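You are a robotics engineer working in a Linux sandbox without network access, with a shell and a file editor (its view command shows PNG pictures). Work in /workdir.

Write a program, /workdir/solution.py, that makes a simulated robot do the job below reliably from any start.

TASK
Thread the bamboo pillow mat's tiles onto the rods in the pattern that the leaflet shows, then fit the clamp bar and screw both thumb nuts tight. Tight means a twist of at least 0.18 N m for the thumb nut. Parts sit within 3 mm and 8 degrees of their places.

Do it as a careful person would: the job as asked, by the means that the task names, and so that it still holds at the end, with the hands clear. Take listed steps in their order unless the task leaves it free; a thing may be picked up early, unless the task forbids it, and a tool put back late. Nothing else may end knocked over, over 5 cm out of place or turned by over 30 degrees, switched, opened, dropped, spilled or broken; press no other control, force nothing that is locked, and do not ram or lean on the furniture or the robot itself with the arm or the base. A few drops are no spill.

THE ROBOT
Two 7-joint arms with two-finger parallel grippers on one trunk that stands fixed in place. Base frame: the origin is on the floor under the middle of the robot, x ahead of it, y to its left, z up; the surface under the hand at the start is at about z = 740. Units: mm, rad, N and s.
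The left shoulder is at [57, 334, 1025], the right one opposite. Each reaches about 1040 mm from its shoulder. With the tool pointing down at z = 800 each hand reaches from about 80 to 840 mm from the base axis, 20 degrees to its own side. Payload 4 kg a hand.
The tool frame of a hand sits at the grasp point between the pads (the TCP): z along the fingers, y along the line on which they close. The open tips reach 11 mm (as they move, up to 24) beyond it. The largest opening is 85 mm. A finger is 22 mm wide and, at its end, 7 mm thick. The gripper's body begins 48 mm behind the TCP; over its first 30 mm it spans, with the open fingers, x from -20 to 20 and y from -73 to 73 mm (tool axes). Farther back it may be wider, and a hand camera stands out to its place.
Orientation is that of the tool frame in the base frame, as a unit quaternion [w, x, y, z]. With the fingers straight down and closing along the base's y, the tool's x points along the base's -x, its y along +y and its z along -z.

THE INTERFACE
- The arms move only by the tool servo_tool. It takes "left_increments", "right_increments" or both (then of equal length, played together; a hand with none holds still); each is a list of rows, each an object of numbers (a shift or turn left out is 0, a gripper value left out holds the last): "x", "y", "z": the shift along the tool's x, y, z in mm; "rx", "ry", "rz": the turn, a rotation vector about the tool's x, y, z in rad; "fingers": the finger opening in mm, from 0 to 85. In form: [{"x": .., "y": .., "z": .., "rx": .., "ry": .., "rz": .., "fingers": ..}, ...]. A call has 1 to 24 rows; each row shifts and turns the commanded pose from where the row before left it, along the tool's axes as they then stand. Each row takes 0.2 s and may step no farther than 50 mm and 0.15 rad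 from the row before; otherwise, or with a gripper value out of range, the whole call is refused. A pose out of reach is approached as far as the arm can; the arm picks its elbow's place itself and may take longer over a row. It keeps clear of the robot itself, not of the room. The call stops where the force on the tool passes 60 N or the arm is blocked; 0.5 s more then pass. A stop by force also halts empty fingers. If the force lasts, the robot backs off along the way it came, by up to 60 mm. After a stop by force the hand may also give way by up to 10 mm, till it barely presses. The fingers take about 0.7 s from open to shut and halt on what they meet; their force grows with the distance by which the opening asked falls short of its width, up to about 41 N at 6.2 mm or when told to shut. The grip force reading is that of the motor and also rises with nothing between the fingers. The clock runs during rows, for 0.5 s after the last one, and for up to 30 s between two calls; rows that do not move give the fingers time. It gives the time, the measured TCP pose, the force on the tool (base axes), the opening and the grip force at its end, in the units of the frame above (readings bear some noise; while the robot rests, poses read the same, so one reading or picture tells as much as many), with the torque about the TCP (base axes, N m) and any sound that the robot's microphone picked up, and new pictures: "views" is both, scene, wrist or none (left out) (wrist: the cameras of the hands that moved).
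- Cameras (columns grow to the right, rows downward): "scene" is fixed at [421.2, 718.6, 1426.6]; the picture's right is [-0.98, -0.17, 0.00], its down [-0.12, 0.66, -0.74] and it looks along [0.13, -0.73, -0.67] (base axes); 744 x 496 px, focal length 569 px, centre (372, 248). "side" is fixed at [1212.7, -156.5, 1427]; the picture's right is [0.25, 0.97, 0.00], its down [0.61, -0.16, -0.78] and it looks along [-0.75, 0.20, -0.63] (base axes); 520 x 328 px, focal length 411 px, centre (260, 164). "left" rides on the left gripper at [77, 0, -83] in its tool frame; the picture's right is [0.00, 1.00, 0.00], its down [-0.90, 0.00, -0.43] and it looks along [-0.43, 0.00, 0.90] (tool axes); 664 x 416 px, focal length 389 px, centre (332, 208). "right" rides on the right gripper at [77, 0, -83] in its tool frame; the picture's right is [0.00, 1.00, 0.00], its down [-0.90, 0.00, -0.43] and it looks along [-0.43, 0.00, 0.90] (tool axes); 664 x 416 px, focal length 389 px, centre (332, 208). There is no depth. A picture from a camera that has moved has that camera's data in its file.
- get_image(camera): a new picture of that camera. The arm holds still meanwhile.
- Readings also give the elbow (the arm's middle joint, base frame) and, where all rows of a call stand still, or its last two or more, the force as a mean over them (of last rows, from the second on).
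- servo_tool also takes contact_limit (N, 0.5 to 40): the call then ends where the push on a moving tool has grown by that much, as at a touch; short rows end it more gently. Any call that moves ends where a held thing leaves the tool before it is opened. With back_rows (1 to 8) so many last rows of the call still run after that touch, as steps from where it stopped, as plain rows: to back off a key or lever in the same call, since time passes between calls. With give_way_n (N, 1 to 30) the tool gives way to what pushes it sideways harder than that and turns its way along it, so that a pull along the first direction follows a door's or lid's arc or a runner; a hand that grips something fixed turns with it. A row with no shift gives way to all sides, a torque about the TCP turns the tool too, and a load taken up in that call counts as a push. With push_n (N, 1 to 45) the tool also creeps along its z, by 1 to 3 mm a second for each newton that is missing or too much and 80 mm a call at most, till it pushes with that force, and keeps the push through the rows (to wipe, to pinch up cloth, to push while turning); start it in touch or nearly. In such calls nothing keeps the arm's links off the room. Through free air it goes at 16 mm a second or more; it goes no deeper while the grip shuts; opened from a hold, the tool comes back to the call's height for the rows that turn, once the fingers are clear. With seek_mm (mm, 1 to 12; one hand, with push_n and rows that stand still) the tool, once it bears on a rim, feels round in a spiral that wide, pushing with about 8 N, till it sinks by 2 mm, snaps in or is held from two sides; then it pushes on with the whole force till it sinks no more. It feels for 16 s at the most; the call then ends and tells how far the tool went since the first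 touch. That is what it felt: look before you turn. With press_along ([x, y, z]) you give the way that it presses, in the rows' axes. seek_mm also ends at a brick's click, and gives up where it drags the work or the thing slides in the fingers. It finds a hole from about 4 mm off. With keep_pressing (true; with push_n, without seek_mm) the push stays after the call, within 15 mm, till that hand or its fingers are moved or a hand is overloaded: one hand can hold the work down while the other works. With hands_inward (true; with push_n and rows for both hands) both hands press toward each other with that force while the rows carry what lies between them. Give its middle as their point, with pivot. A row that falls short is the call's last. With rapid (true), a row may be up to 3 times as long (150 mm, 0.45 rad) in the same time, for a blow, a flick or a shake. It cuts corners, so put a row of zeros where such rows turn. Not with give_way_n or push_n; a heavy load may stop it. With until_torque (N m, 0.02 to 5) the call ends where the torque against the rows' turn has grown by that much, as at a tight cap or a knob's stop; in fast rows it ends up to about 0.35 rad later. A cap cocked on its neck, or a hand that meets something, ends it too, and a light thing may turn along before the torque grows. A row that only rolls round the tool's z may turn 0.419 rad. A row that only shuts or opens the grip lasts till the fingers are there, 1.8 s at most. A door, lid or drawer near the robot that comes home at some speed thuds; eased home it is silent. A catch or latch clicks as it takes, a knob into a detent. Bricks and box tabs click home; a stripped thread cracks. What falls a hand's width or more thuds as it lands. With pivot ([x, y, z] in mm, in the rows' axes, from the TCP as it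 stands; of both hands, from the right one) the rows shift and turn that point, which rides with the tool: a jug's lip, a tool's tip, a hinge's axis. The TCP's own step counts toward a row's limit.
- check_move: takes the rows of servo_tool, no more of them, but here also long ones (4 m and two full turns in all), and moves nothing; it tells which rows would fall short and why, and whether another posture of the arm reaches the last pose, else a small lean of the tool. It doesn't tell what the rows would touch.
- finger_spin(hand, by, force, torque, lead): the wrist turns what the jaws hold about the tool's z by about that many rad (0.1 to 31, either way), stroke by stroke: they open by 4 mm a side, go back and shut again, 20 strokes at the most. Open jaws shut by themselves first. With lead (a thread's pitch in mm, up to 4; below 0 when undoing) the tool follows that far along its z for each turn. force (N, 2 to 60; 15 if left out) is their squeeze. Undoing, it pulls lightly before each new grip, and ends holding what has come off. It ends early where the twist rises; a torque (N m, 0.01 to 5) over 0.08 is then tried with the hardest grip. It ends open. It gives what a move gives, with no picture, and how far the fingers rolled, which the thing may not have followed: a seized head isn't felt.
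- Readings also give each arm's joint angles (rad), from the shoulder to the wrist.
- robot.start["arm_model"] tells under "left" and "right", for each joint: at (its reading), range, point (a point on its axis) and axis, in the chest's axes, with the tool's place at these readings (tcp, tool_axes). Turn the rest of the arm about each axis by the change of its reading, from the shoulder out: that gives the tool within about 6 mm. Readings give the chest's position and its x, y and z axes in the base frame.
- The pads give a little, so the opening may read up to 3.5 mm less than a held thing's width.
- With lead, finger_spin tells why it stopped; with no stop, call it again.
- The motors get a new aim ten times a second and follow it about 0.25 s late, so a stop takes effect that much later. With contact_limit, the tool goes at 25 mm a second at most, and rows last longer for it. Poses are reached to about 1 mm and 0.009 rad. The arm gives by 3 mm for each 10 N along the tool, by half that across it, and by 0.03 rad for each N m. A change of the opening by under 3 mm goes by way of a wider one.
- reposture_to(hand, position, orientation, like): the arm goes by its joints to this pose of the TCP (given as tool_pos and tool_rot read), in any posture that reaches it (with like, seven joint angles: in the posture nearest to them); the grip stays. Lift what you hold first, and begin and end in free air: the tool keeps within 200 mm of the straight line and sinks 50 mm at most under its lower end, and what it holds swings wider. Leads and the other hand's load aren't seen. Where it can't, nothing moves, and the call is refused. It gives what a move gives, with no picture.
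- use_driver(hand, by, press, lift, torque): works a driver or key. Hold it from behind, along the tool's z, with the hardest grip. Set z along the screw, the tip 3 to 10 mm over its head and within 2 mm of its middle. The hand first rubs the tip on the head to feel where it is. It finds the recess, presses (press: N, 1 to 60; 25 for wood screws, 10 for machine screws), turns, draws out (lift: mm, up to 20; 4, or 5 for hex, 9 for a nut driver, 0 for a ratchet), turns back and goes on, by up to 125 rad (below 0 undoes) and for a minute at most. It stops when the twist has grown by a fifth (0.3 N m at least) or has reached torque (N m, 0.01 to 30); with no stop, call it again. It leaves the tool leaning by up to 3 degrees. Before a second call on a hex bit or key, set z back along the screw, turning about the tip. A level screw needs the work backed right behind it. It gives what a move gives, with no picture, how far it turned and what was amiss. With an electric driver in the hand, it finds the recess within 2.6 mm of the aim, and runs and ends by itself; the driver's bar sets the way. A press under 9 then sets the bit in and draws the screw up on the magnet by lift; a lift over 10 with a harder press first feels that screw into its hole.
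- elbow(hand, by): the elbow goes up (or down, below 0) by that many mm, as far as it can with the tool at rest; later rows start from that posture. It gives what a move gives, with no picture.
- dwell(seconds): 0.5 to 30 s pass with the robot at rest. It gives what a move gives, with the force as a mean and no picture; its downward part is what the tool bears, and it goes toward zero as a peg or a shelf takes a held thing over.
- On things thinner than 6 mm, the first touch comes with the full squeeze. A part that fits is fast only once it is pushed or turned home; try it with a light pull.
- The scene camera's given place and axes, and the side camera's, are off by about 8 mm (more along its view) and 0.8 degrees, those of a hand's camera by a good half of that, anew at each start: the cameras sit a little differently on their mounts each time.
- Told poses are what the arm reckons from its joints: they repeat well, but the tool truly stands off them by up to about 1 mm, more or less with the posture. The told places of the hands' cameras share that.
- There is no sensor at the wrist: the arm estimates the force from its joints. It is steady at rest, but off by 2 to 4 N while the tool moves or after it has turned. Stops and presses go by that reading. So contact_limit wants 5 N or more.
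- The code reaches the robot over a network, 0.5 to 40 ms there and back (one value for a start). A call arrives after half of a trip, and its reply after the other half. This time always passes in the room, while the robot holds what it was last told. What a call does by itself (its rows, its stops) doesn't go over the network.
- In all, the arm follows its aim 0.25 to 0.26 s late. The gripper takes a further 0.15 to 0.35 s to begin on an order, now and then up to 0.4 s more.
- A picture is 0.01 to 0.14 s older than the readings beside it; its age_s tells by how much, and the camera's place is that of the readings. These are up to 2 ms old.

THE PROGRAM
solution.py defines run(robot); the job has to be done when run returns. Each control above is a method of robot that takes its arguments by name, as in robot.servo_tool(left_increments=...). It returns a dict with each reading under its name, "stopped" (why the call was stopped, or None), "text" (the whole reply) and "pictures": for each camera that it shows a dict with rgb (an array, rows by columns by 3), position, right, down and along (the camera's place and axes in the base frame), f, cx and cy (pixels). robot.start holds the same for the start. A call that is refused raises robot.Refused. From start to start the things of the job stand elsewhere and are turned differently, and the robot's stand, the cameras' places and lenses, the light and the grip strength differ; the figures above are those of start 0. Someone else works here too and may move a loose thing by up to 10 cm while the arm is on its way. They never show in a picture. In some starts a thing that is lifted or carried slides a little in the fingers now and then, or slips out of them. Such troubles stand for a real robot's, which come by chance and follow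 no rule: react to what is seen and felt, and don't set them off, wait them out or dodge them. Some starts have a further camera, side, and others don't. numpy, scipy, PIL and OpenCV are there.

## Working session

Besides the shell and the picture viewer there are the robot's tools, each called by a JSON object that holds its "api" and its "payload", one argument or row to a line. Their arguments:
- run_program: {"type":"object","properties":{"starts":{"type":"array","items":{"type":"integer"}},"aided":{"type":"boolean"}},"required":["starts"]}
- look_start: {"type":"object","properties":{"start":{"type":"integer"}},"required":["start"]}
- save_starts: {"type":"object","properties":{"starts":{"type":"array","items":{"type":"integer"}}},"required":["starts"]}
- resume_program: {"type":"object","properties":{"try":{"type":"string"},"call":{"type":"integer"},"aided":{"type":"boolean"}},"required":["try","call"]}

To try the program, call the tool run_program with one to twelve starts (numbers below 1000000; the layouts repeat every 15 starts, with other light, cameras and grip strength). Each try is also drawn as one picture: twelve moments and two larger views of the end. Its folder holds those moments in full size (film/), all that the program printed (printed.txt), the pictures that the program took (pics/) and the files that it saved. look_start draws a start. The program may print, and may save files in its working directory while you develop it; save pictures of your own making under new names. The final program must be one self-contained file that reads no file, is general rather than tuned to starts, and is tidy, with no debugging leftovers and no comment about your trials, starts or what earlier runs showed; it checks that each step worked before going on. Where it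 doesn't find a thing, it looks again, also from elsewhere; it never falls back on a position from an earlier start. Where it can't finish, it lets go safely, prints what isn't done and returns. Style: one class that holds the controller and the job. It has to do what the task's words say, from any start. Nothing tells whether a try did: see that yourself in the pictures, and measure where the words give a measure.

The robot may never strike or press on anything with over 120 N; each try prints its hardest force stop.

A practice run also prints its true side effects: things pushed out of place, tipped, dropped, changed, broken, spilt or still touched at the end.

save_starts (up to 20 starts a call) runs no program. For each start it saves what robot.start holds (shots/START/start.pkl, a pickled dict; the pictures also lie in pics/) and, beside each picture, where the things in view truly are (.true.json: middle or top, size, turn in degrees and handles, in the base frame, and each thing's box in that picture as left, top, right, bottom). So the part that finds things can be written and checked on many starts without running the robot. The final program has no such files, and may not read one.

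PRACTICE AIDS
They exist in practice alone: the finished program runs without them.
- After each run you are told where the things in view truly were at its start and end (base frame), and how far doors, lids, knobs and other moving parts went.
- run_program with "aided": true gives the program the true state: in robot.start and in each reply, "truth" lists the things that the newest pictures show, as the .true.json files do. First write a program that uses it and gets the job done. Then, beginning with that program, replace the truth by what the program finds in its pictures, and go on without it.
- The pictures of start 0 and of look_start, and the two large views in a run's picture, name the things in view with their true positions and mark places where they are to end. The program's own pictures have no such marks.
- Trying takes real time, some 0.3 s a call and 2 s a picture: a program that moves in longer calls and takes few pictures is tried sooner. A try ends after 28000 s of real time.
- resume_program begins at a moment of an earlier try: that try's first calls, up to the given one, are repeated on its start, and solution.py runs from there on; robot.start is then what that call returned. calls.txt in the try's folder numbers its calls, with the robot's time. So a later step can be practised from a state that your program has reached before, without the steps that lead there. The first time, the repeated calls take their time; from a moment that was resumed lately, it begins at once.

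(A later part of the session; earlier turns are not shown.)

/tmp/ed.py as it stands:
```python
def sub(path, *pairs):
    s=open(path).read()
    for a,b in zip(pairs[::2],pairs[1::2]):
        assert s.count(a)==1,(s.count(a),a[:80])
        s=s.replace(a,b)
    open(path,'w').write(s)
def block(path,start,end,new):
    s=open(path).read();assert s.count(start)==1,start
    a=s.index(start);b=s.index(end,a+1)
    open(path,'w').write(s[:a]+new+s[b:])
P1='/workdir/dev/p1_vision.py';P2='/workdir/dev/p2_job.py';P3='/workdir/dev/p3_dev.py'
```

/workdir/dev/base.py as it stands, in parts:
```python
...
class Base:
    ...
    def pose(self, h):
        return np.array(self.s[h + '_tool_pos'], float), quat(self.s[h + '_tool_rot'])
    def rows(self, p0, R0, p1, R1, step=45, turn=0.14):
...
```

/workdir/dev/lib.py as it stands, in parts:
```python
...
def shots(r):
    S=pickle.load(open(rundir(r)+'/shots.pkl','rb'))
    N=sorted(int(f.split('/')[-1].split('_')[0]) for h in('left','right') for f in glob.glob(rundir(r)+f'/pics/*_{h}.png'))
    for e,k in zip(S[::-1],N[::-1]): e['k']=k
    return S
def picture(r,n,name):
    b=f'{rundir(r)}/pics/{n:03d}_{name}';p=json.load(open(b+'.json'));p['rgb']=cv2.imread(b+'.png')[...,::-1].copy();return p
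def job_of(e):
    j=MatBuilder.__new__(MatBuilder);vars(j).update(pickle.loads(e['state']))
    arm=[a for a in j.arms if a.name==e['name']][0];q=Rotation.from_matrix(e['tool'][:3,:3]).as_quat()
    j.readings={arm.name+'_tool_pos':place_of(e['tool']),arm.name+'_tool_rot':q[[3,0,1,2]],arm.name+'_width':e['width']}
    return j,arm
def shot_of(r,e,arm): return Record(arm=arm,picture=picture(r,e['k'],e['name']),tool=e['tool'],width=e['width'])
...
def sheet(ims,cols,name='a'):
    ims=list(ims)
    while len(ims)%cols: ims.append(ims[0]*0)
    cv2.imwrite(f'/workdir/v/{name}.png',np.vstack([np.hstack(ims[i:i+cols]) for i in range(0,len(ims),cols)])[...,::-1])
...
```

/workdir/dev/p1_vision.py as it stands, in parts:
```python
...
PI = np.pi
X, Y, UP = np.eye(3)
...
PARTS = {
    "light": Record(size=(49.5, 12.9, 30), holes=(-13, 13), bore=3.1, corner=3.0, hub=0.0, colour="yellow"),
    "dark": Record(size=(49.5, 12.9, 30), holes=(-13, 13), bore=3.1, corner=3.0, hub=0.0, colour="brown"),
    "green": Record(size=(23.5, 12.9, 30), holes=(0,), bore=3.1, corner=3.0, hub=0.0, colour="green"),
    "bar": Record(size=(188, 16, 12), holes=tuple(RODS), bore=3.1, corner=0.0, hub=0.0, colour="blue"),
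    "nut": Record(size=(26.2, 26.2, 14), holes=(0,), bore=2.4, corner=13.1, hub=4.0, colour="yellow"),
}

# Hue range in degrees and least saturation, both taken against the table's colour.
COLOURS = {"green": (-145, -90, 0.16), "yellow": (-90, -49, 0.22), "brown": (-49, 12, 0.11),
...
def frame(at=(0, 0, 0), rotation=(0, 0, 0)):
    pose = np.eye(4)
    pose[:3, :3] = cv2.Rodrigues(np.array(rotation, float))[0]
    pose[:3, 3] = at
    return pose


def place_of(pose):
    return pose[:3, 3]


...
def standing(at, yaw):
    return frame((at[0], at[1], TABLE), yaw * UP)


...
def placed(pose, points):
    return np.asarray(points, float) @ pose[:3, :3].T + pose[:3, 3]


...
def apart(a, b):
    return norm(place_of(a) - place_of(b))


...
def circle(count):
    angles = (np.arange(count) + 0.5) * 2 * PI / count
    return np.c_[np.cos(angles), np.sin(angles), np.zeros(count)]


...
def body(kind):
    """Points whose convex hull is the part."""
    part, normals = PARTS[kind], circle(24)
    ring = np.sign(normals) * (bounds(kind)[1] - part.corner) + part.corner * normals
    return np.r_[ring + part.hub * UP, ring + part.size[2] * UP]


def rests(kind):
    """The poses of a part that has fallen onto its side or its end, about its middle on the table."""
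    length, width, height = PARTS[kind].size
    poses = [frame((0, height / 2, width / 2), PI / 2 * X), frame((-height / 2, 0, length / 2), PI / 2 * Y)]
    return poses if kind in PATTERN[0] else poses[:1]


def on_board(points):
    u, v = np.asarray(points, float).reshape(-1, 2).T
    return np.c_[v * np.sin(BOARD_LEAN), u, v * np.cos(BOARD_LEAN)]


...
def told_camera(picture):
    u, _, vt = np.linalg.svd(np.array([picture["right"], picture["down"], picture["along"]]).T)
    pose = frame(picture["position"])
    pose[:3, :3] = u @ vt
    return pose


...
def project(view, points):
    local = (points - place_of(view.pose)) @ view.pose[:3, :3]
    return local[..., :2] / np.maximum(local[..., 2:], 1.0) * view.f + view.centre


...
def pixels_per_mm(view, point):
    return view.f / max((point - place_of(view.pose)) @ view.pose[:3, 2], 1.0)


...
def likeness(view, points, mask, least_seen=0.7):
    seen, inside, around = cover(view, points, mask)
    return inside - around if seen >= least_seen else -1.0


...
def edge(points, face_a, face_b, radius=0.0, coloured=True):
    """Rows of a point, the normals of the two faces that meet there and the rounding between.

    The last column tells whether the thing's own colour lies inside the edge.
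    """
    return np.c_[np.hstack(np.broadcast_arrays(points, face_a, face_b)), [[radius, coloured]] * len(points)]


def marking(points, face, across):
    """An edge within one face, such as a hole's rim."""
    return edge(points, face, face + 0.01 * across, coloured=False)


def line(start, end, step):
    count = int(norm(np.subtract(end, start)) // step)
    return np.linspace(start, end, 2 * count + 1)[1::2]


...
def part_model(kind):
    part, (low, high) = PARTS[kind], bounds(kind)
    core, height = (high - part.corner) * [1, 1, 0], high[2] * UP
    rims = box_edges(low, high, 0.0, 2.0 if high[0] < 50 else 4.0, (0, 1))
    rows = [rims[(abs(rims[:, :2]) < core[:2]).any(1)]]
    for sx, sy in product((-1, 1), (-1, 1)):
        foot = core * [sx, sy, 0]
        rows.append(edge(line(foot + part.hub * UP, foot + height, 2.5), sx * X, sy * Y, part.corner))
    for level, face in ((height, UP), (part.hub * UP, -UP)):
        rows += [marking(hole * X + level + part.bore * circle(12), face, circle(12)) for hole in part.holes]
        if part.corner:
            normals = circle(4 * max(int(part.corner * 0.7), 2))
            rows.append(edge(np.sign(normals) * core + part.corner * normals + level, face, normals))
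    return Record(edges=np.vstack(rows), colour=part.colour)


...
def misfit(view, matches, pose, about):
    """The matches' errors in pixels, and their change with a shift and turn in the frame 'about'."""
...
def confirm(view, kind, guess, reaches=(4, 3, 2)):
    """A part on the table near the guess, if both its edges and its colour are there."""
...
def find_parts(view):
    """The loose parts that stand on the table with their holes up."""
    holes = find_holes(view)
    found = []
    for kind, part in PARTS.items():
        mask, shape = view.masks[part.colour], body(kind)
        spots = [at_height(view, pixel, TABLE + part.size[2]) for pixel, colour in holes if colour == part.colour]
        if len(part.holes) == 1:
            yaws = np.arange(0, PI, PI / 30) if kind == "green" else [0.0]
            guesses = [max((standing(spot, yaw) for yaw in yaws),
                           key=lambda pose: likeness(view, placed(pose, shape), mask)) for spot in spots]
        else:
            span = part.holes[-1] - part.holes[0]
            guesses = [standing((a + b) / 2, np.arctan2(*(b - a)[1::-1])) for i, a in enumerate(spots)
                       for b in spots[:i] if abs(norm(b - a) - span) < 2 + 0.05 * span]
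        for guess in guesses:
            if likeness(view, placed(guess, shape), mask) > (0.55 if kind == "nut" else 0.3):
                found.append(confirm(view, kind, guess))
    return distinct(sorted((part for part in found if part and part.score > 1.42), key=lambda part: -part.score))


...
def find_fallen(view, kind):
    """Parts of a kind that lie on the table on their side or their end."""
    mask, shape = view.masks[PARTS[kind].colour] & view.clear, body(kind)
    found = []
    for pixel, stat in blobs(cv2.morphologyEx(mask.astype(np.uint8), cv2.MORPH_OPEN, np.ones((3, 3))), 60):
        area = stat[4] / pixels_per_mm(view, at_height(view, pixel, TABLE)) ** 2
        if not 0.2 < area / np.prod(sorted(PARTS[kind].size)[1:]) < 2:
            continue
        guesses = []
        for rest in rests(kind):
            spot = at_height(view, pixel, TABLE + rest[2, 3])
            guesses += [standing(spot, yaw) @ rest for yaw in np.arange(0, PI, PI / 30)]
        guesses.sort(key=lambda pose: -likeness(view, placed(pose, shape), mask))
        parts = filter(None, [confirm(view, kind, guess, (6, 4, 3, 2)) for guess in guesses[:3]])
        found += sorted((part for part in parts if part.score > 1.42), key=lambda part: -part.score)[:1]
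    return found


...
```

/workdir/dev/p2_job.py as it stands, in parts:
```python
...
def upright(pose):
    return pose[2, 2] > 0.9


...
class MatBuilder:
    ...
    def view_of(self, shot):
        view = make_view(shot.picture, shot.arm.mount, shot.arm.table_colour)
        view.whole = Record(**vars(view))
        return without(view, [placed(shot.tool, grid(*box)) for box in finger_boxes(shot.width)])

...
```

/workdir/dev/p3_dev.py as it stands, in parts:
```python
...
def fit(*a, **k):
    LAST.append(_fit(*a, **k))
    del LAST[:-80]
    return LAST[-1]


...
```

View /workdir/runs/014_start11/film.png

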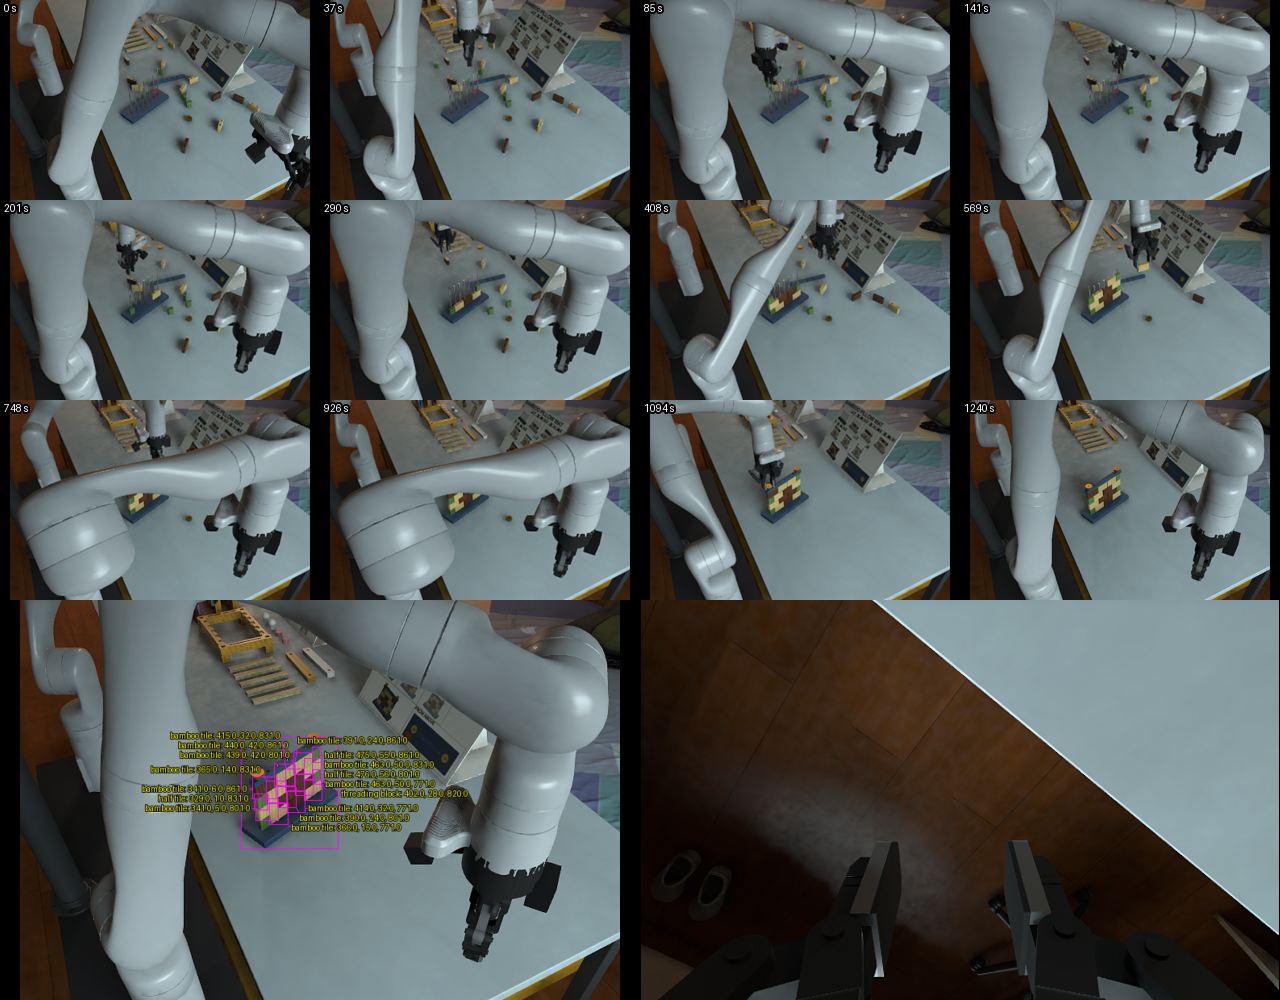

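```bash
cd /workdir && for d in runs/014_*; do echo $d $(stat -c %y $d/solution.py | cut -c12-19) $(stat -c %y $d/log.txt | cut -c12-19) $(grep END $d/log.txt | tail -c 30); done; python3 dev/brief.py 014_start103 | tail -c 900; python3 dev/brief.py 014_start102 | tail -c 1200; cat dev/e5.py
```

```text
runs/014_start102 04:26:16 04:49:50 humb nut'] t 1239.4 real 1412
runs/014_start103 04:26:16 05:11:31 humb nut'] t 1666.8 real 2714
runs/014_start107 04:26:47 05:07:15 humb nut'] t 1356.2 real 2427
runs/014_start11 04:26:17 05:04:18 67] END [] t 1239.9 real 2280
runs/014_start114 04:26:48 04:48:01 humb nut'] t 1101.7 real 1272
runs/014_start6 04:26:16 05:32:33 humb nut'] t 2042.8 real 3976
 [58]d R T860 line_up:None | [71]l R line_up:None | [85]g R LOAD(T 0.67 0.83 [1.7, 0.2, -1.6] -0.0) line_up:None | [99]d R line_up:None | [111]d R-0.20 T900 line_up:None | [124]l R line_up:None | [137]g R line_up:None | [149]l R line_up:None | [161]d R0.20 line_up:None | [173]l R T884 line_up:None | [187]g R line_up:None | [200]l R LOAD(T 0.44 0.80 [0.2, -0.3, -3.9] 6.0) line_up:None | [213]l L0.35 line_up:None | [226]d L0.50 LOAD(T 0.56 0.76 [-0.1, -0.9, -2.8] 4.0) line_up:None | [239]b R line_up:None | [252]n R seek[-0.7,1.9,-6.7] h153.4 start_nut:True stroke:R 0 5.24 n54.4 n53.9 n53.1 n52.3 n51.9 n51.4 n50.7 n49.9 n49.9 tighten:0.25 n49.9 n49.8 n49.6 n49.5 tighten:0.08 n49.6 n50. n49.6 n49.5 tighten:0.38 fasten:True | [442]n L-0.55 STOP(the held thing left the ) go:False line_up:None start_nut:False o search:True NOPLAN*77 search:None | END  ['the other thumb nut'] t 1666.8 real 2714
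## 014_start102  14 llrrrrrrllll [1.5 2.1 0.4][-13.1   0.1  -0.6] [ 1.8  3.2 -0.3][ 3.8  0.2 -8.1] search:True | [32]g R0.20 line_up:None | [46]l L line_up:None | [59]d L0.20 line_up:None | [71]l L0.35 LOAD(T 0.62 0.82 [0.0, 0.4, -3.9] 3.0) line_up:None | [85]g L STOP(the held thing left the ) go:False line_up:None seated:False search:True L0.20 line_up:None | [119]d L line_up:None | [132]d L0.20 line_up:None | [145]l R0.20 LOAD(T 0.72 0.80 [-0.8, -0.2, -1.7] -7.0) line_up:None | [158]g R0.20+relay LOAD(T 0.69 0.90 [0.2, -0.1, -4.0] 2.0) set_down:None search:True R0.20 LOAD(T 0.78 0.88 [-1.9, -0.5, -2.1] -11.0) o o line_up:None | [187]l L line_up:None | [200]d L0.35 line_up:None | [212]l R0.35 line_up:None | [225]g L-0.55+relay set_down:None search:True L line_up:None | [253]l L0.50 line_up:None | [266]l R0.50 line_up:None | [279]d R0.20 LOAD(T 0.49 0.78 [-1.6, -0.2, -5.6] 28.0) T944 seek[1.2,-0.5,-54.0] line_up:None | [295]b L0.65+relay LOAD(T 0.69 0.92 [1.8, -0.6, -1.7] 14.0) set_down:None search:True L0.20 STOP(the held thing left the ) go:False line_up:None seated:False search:True NOPLAN*77 search:None | END  by the red mark', 'the other thumb nut'] t 1239.4 real 1412


LIMIT = 2600


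def experiment(job):
    job.slots = job.slots[:17]
    job.run()
```

```bash
cd /workdir && cp dev/p1_vision.py bak/p1_0545.py && cp dev/p2_job.py bak/p2_0545.py && cat > /tmp/n1.py <<'E'
exec(open('/workdir/dev/lib.py').read())
ims=[]
S=shots('014_start103')
last=job_of(S[-1])[0]
print([(p.kind,place_of(p.pose)) for p in last.parts])
nut=[p for p in last.parts if p.kind=='nut'][0]
C=[]
for e in S:
    if e['n']<450: continue
    j,arm=job_of(e);pic=picture('014_start103',e['k'],e['name']);cam=told_camera(pic)@arm.mount
    v=Record(pose=cam,f=pic['f'],centre=np.array([pic['cx'],pic['cy']])-.5)
    px=project(v,placed(nut.pose,7*UP))
    if 40<px[0]<620 and 40<px[1]<300: C.append((pixels_per_mm(v,place_of(nut.pose)),e['k'],px,pic))
C.sort(key=lambda c:-c[0]);print([(round(c[0],2),c[1]) for c in C])
def crop(pic,px,s):
    r=int(22*s);u,v=px.astype(int);im=np.pad(pic['rgb'],((r,r),(r,r),(0,0)))[v:v+2*r,u:u+2*r]
    return cv2.resize((255*(im/255)**.7).astype(np.uint8),(260,260),interpolation=cv2.INTER_CUBIC)
ims=[crop(c[3],c[2],c[0]) for c in C[:4]]
for R in('014_start103','014_start11'):
  for e in shots(R):
    j,arm=job_of(e)
    if e['tag']=='pick' and all(s.done for s in j.slots[:17]):
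        pic=picture(R,e['k'],e['name']);v=Record(pose=told_camera(pic)@arm.mount,f=pic['f'],centre=np.array([pic['cx'],pic['cy']])-.5)
        p=min(j.parts,key=lambda p:apart(p.pose,e['tool']));ims.append(crop(pic,project(v,placed(p.pose,7*UP)),pixels_per_mm(v,place_of(p.pose))));print(R,e['k'])
sheet(ims,4)
E
python3 /tmp/n1.py
```

```text
[('nut', array([785.4, 115.3, 739.6]))]
[(np.float64(1.31), 525), (np.float64(1.26), 523), (np.float64(1.22), 678), (np.float64(1.19), 663), (np.float64(1.19), 597), (np.float64(1.07), 531), (np.float64(1.06), 511), (np.float64(1.04), 587), (np.float64(1.02), 593), (np.float64(1.02), 506), (np.float64(1.0), 514), (np.float64(0.96), 508), (np.float64(0.93), 580)]
014_start103 299
014_start103 500
014_start11 360
014_start11 469
```

View /workdir/v/a.png

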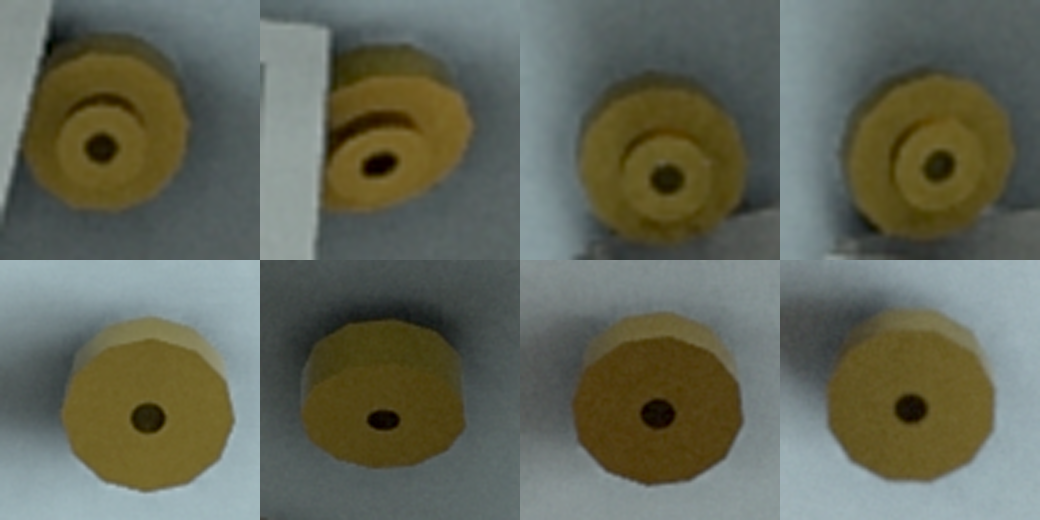

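```bash
cd /workdir && cat > /tmp/n2.py <<'E'
exec(open('/workdir/dev/lib.py').read())
def model(R,H,hub,r):
    n=circle(36);m=circle(20);rows=[]
    for sx,sy in product((-1,1),(-1,1)): rows.append(edge(line(hub*UP,H*UP,2.5),sx*X,sy*Y,R))
    rows+=[edge(R*n+H*UP,UP,n),edge(R*n+hub*UP,-UP,n),marking(2.4*circle(12)+H*UP,UP,circle(12)),marking(2.4*circle(12),-UP,circle(12)),marking(r*m,-UP,m)]
    return Record(edges=np.vstack(rows),colour='yellow')
S={e['k']:e for e in shots('014_start103')}
def V(R,e):
    j,arm=job_of(e);return j,j.view_of(shot_of(R,e,arm))
down=[V('014_start103',S[k]) for k in(525,523,678,663,597)]
ups=[V(R,e) +(e,) for R in('014_start103','014_start11','014_start107','014_start6') for e in shots(R) if e['tag']=='pick' and all(s.done for s in job_of(e)[0].slots[:17])]
def rms(v,f):
    er=misfit(v,f.matches,f.pose,f.pose)[0];w=f.matches.weights;return np.sqrt((w*np.minimum(er**2,2)).sum()/w.sum())
for R,H,hub,r in [(13.1,14,4,8),(13.1,14,5,7),(13.1,14,6,7),(13.1,14,7,7),(13.1,13,5,7),(13.1,13,6,7),(13.1,12,5,7),(13.1,15,6,7),(13.1,15,7,7),(13.1,16,7,7),(13.1,14,6,6.5),(13.1,14,6,7.5),(12.9,14,6,7),(13.3,14,6,7)]:
    M=model(R,H,hub,r)
    a=[fit(v,M,standing((785.4,115.3),0)@frame(H*UP,PI*X),(5,5,2,.004,.004,.01),(6,4,3,2,2)) for j,v in down]
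    b=[fit(v,M,standing(place_of(min(j.parts,key=lambda p:apart(p.pose,e['tool'])).pose),0),(5,5,2,.004,.004,.01),(8,6,4,3,2,2)) for j,v,e in ups]
    print(R,H,hub,r,'down %.2f %.2f z%.1f'%(np.mean([f.score for f in a]),np.mean([rms(v,f) for (j,v),f in zip(down,a)]),np.mean([f.pose[2,3]-H-740 for f in a])),'up %.2f %.2f z%.1f'%(np.mean([f.score for f in b]),np.mean([rms(v,f) for (j,v,e),f in zip(ups,b)]),np.mean([f.pose[2,3]-740 for f in b])))
E
python3 /tmp/n2.py
```

```text
13.1 14 4 8 down 0.70 0.68 z-0.2 up 0.94 0.46 z0.7
13.1 14 5 7 down 0.75 0.56 z0.4 up 0.95 0.40 z1.3
13.1 14 6 7 down 0.71 0.60 z0.7 up 0.92 0.49 z1.9
13.1 14 7 7 down 0.70 0.68 z1.0 up 0.82 0.59 z1.7
13.1 13 5 7 down 0.73 0.57 z1.1 up 0.93 0.49 z2.8
13.1 13 6 7 down 0.62 0.73 z0.7 up 0.82 0.59 z2.5
13.1 12 5 7 down 0.63 0.71 z1.0 up 0.82 0.60 z3.4
13.1 15 6 7 down 0.74 0.59 z0.1 up 0.95 0.40 z0.4
13.1 15 7 7 down 0.72 0.64 z0.4 up 0.92 0.49 z1.0
13.1 16 7 7 down 0.72 0.65 z-0.1 up 0.95 0.40 z-0.5
13.1 14 6 6.5 down 0.72 0.63 z1.3 up 0.92 0.49 z1.9
13.1 14 6 7.5 down 0.70 0.66 z0.6 up 0.92 0.49 z1.9
12.9 14 6 7 down 0.74 0.61 z1.7 up 0.93 0.47 z3.8
13.3 14 6 7 down 0.72 0.58 z-0.3 up 0.90 0.51 z0.1
```

```bash
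cd /workdir && cat > /tmp/e1.py <<'E'
exec(open('/tmp/ed.py').read())
sub(P1,
'''size=(26.2, 26.2, 14), holes=(0,), bore=2.4, corner=13.1, hub=4.0''','''size=(26.2, 26.2, 15), holes=(0,), bore=2.4, corner=13.1, hub=6.0''',
'''    "nut": Record(size''','''    "nut": Record(size''',
'''# Hue range in degrees''','''HUB_RADIUS = 7.0

# Hue range in degrees''',
'''}

HUB_RADIUS''','''}
HUB_RADIUS''',
'''    return np.r_[ring + part.hub * UP, ring + part.size[2] * UP]
''','''    return np.r_[HUB_RADIUS * normals if part.hub else ring, ring + part.hub * UP, ring + part.size[2] * UP]
''',
'''    for level, face in ((height, UP), (part.hub * UP, -UP)):
        rows += [marking(hole * X + level + part.bore * circle(12), face, circle(12)) for hole in part.holes]
        if part.corner:
            normals = circle(4 * max(int(part.corner * 0.7), 2))
            rows.append(edge(np.sign(normals) * core + part.corner * normals + level, face, normals))
''','''    for end, rim, face in ((height, height, UP), (0 * UP, part.hub * UP, -UP)):
        rows += [marking(hole * X + end + part.bore * circle(12), face, circle(12)) for hole in part.holes]
        if part.corner:
            normals = circle(4 * max(int(part.corner * 0.7), 2))
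            rows.append(edge(np.sign(normals) * core + part.corner * normals + rim, face, normals))
    if part.hub:
        rows.append(marking(HUB_RADIUS * circle(20), -UP, circle(20)))
''',
'''        for guess in guesses:
            if likeness(view, placed(guess, shape), mask) > (0.55 if kind == "nut" else 0.3):
''','''        if part.hub:
            guesses += [guess @ upside_down(kind) for guess in guesses]
        for guess in guesses:
            if likeness(view, placed(guess, shape), mask) > (0.55 if kind == "nut" else 0.3):
''',
'''    """The loose parts that stand on the table with their holes up."""''','''    """The loose parts that stand on the table with their holes upright."""''',
)
block(P1,'def rests(kind):','def on_board',
'''def upside_down(kind):
    return frame(PARTS[kind].size[2] * UP, PI * X)


def on_side(kind):
    """The pose of a part that lies on its side, about its middle on the table."""
    _, width, height = PARTS[kind].size
    return frame((0, height / 2, width / 2), PI / 2 * X)


def fallen_poses(kind):
    length, _, height = PARTS[kind].size
    if kind == "bar":
        return [on_side(kind)]
    if kind == "nut":
        return [on_side(kind), on_side(kind) @ upside_down(kind)]
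    return [on_side(kind), frame((-height / 2, 0, length / 2), PI / 2 * Y)]


''')
sub(P1,'for rest in rests(kind):','for rest in fallen_poses(kind):')
E
python3 /tmp/e1.py && cat > /tmp/n3.py <<'E'
exec(open('/workdir/dev/lib.py').read())
for R in('014_start103','014_start11','014_start107','014_start6','014_start102'):
  out=[]
  for e in shots(R):
    j,arm=job_of(e)
    if arm.table_colour is None: continue
    nuts=[p for p in j.parts if p.kind=='nut']
    if not nuts or e['tag'] not in('pick','shoot_at') or (e['tag']=='pick' and not j.slots[16].done): continue
    if e['n']>520: break
    v=j.view_of(shot_of(R,e,arm))
    for p in nuts:
        px=project(v,placed(p.pose,7*UP))
        if not(25<px[0]<640 and 25<px[1]<330): continue
        r=[confirm(v,'nut',standing(place_of(p.pose),0)@m,(6,4,3,2)) for m in(np.eye(4),upside_down('nut'))]
        f=[q for q in find_parts(v) if q.kind=='nut' and apart(q.pose,p.pose)<25]
        out.append('%s%d %.1f:'%(e['tag'][0],e['n'],pixels_per_mm(v,place_of(p.pose)))+'/'.join('%.2f'%q.score if q else '-' for q in r)+(' UD'[1+int(f[0].pose[2,2]<0)] if f else ''))
  print(R,' | '.join(out))
E
python3 /tmp/n3.py; cat dev/loads.py
```

```text
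014_start103 p256 2.2:1.95/-U | p447 2.3:1.81/-U | s455 1.0:1.45/1.47 | s458 1.1:1.32/- | s461 1.0:-/- | s469 1.3:1.30/- | s471 1.3:1.73/1.85D | s477 1.1:1.75/1.78D
014_start11 p312 2.2:1.91/1.56U | p416 2.2:1.87/1.50U
014_start107 s121 1.1:1.92/1.64U | s123 0.8:-/- | s126 0.8:-/- | p325 2.1:1.91/-U
014_start6 s37 1.2:1.84/1.31U | s39 1.1:1.82/1.55U | s43 1.1:1.80/1.42U | p282 2.0:1.85/-U
014_start102 s98 0.8:1.84/1.72U | s98 0.8:1.89/1.75U | s100 0.8:-/- | s103 0.8:1.80/1.65U | s106 1.0:-/- | s322 0.8:1.84/1.71U | s322 0.8:1.87/1.71U | s324 0.8:-/- | s327 0.8:1.85/1.66U | s330 1.0:-/- | s332 1.1:1.69/1.56U | s332 1.0:1.86/1.65U | s336 1.1:1.89/1.58U | s339 1.1:1.47/1.25U | s339 1.0:1.90/1.60U | s341 1.2:1.86/1.61U | s352 1.2:1.91/1.62U | s365 1.1:1.88/1.59U | s390 1.1:1.86/1.59U | s392 1.0:1.88/1.59U | s394 1.0:-/- | s406 1.0:1.88/1.64U | s406 1.1:1.70/1.48U | s413 1.1:1.54/1.25U | s413 1.0:1.87/1.61U | s418 1.1:1.90/1.63U | s423 1.2:1.82/1.59U | s427 1.1:1.88/1.59U | s432 1.2:1.91/1.65U | s458 1.0:-/- | s461 1.0:1.85/1.68U | s466 1.0:1.90/1.64U | s473 1.0:1.94/1.65U | s492 1.4:1.80/1.62U | s494 1.4:1.93/1.68U | s501 1.4:1.91/1.70U | s520 1.0:-/-
exec(open('/workdir/dev/lib.py').read())
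def load_cases(runs):
    out=[]
    for R in runs:
        S=shots(R)
        for p,e in zip(S,S[1:]):
            if p['tag']=='pick' and e['tag'] in('line_up','set_down'):
                j,a=job_of(e)
                if a.load is None: continue
                v=j.view_of(shot_of(R,e,a)).whole
                v=Record(**{**vars(v),'rgb':v.rgb.astype(np.uint8),'masks':{PARTS[a.load.kind].colour:v.masks[PARTS[a.load.kind].colour]}})
                out.append(Record(R=R,n=e['n'],tag=e['tag'],kind=a.load.kind,held=a.load.held,tool=e['tool'],view=v,width=a.load.width))
    return out
if __name__=='__main__':
    C=load_cases(['013_start6','013_start11','013_start104','013_start107','013_start102','013_start114'])
    pickle.dump(C,open('/workdir/dev/loads.pkl','wb'));print(len(C))
```

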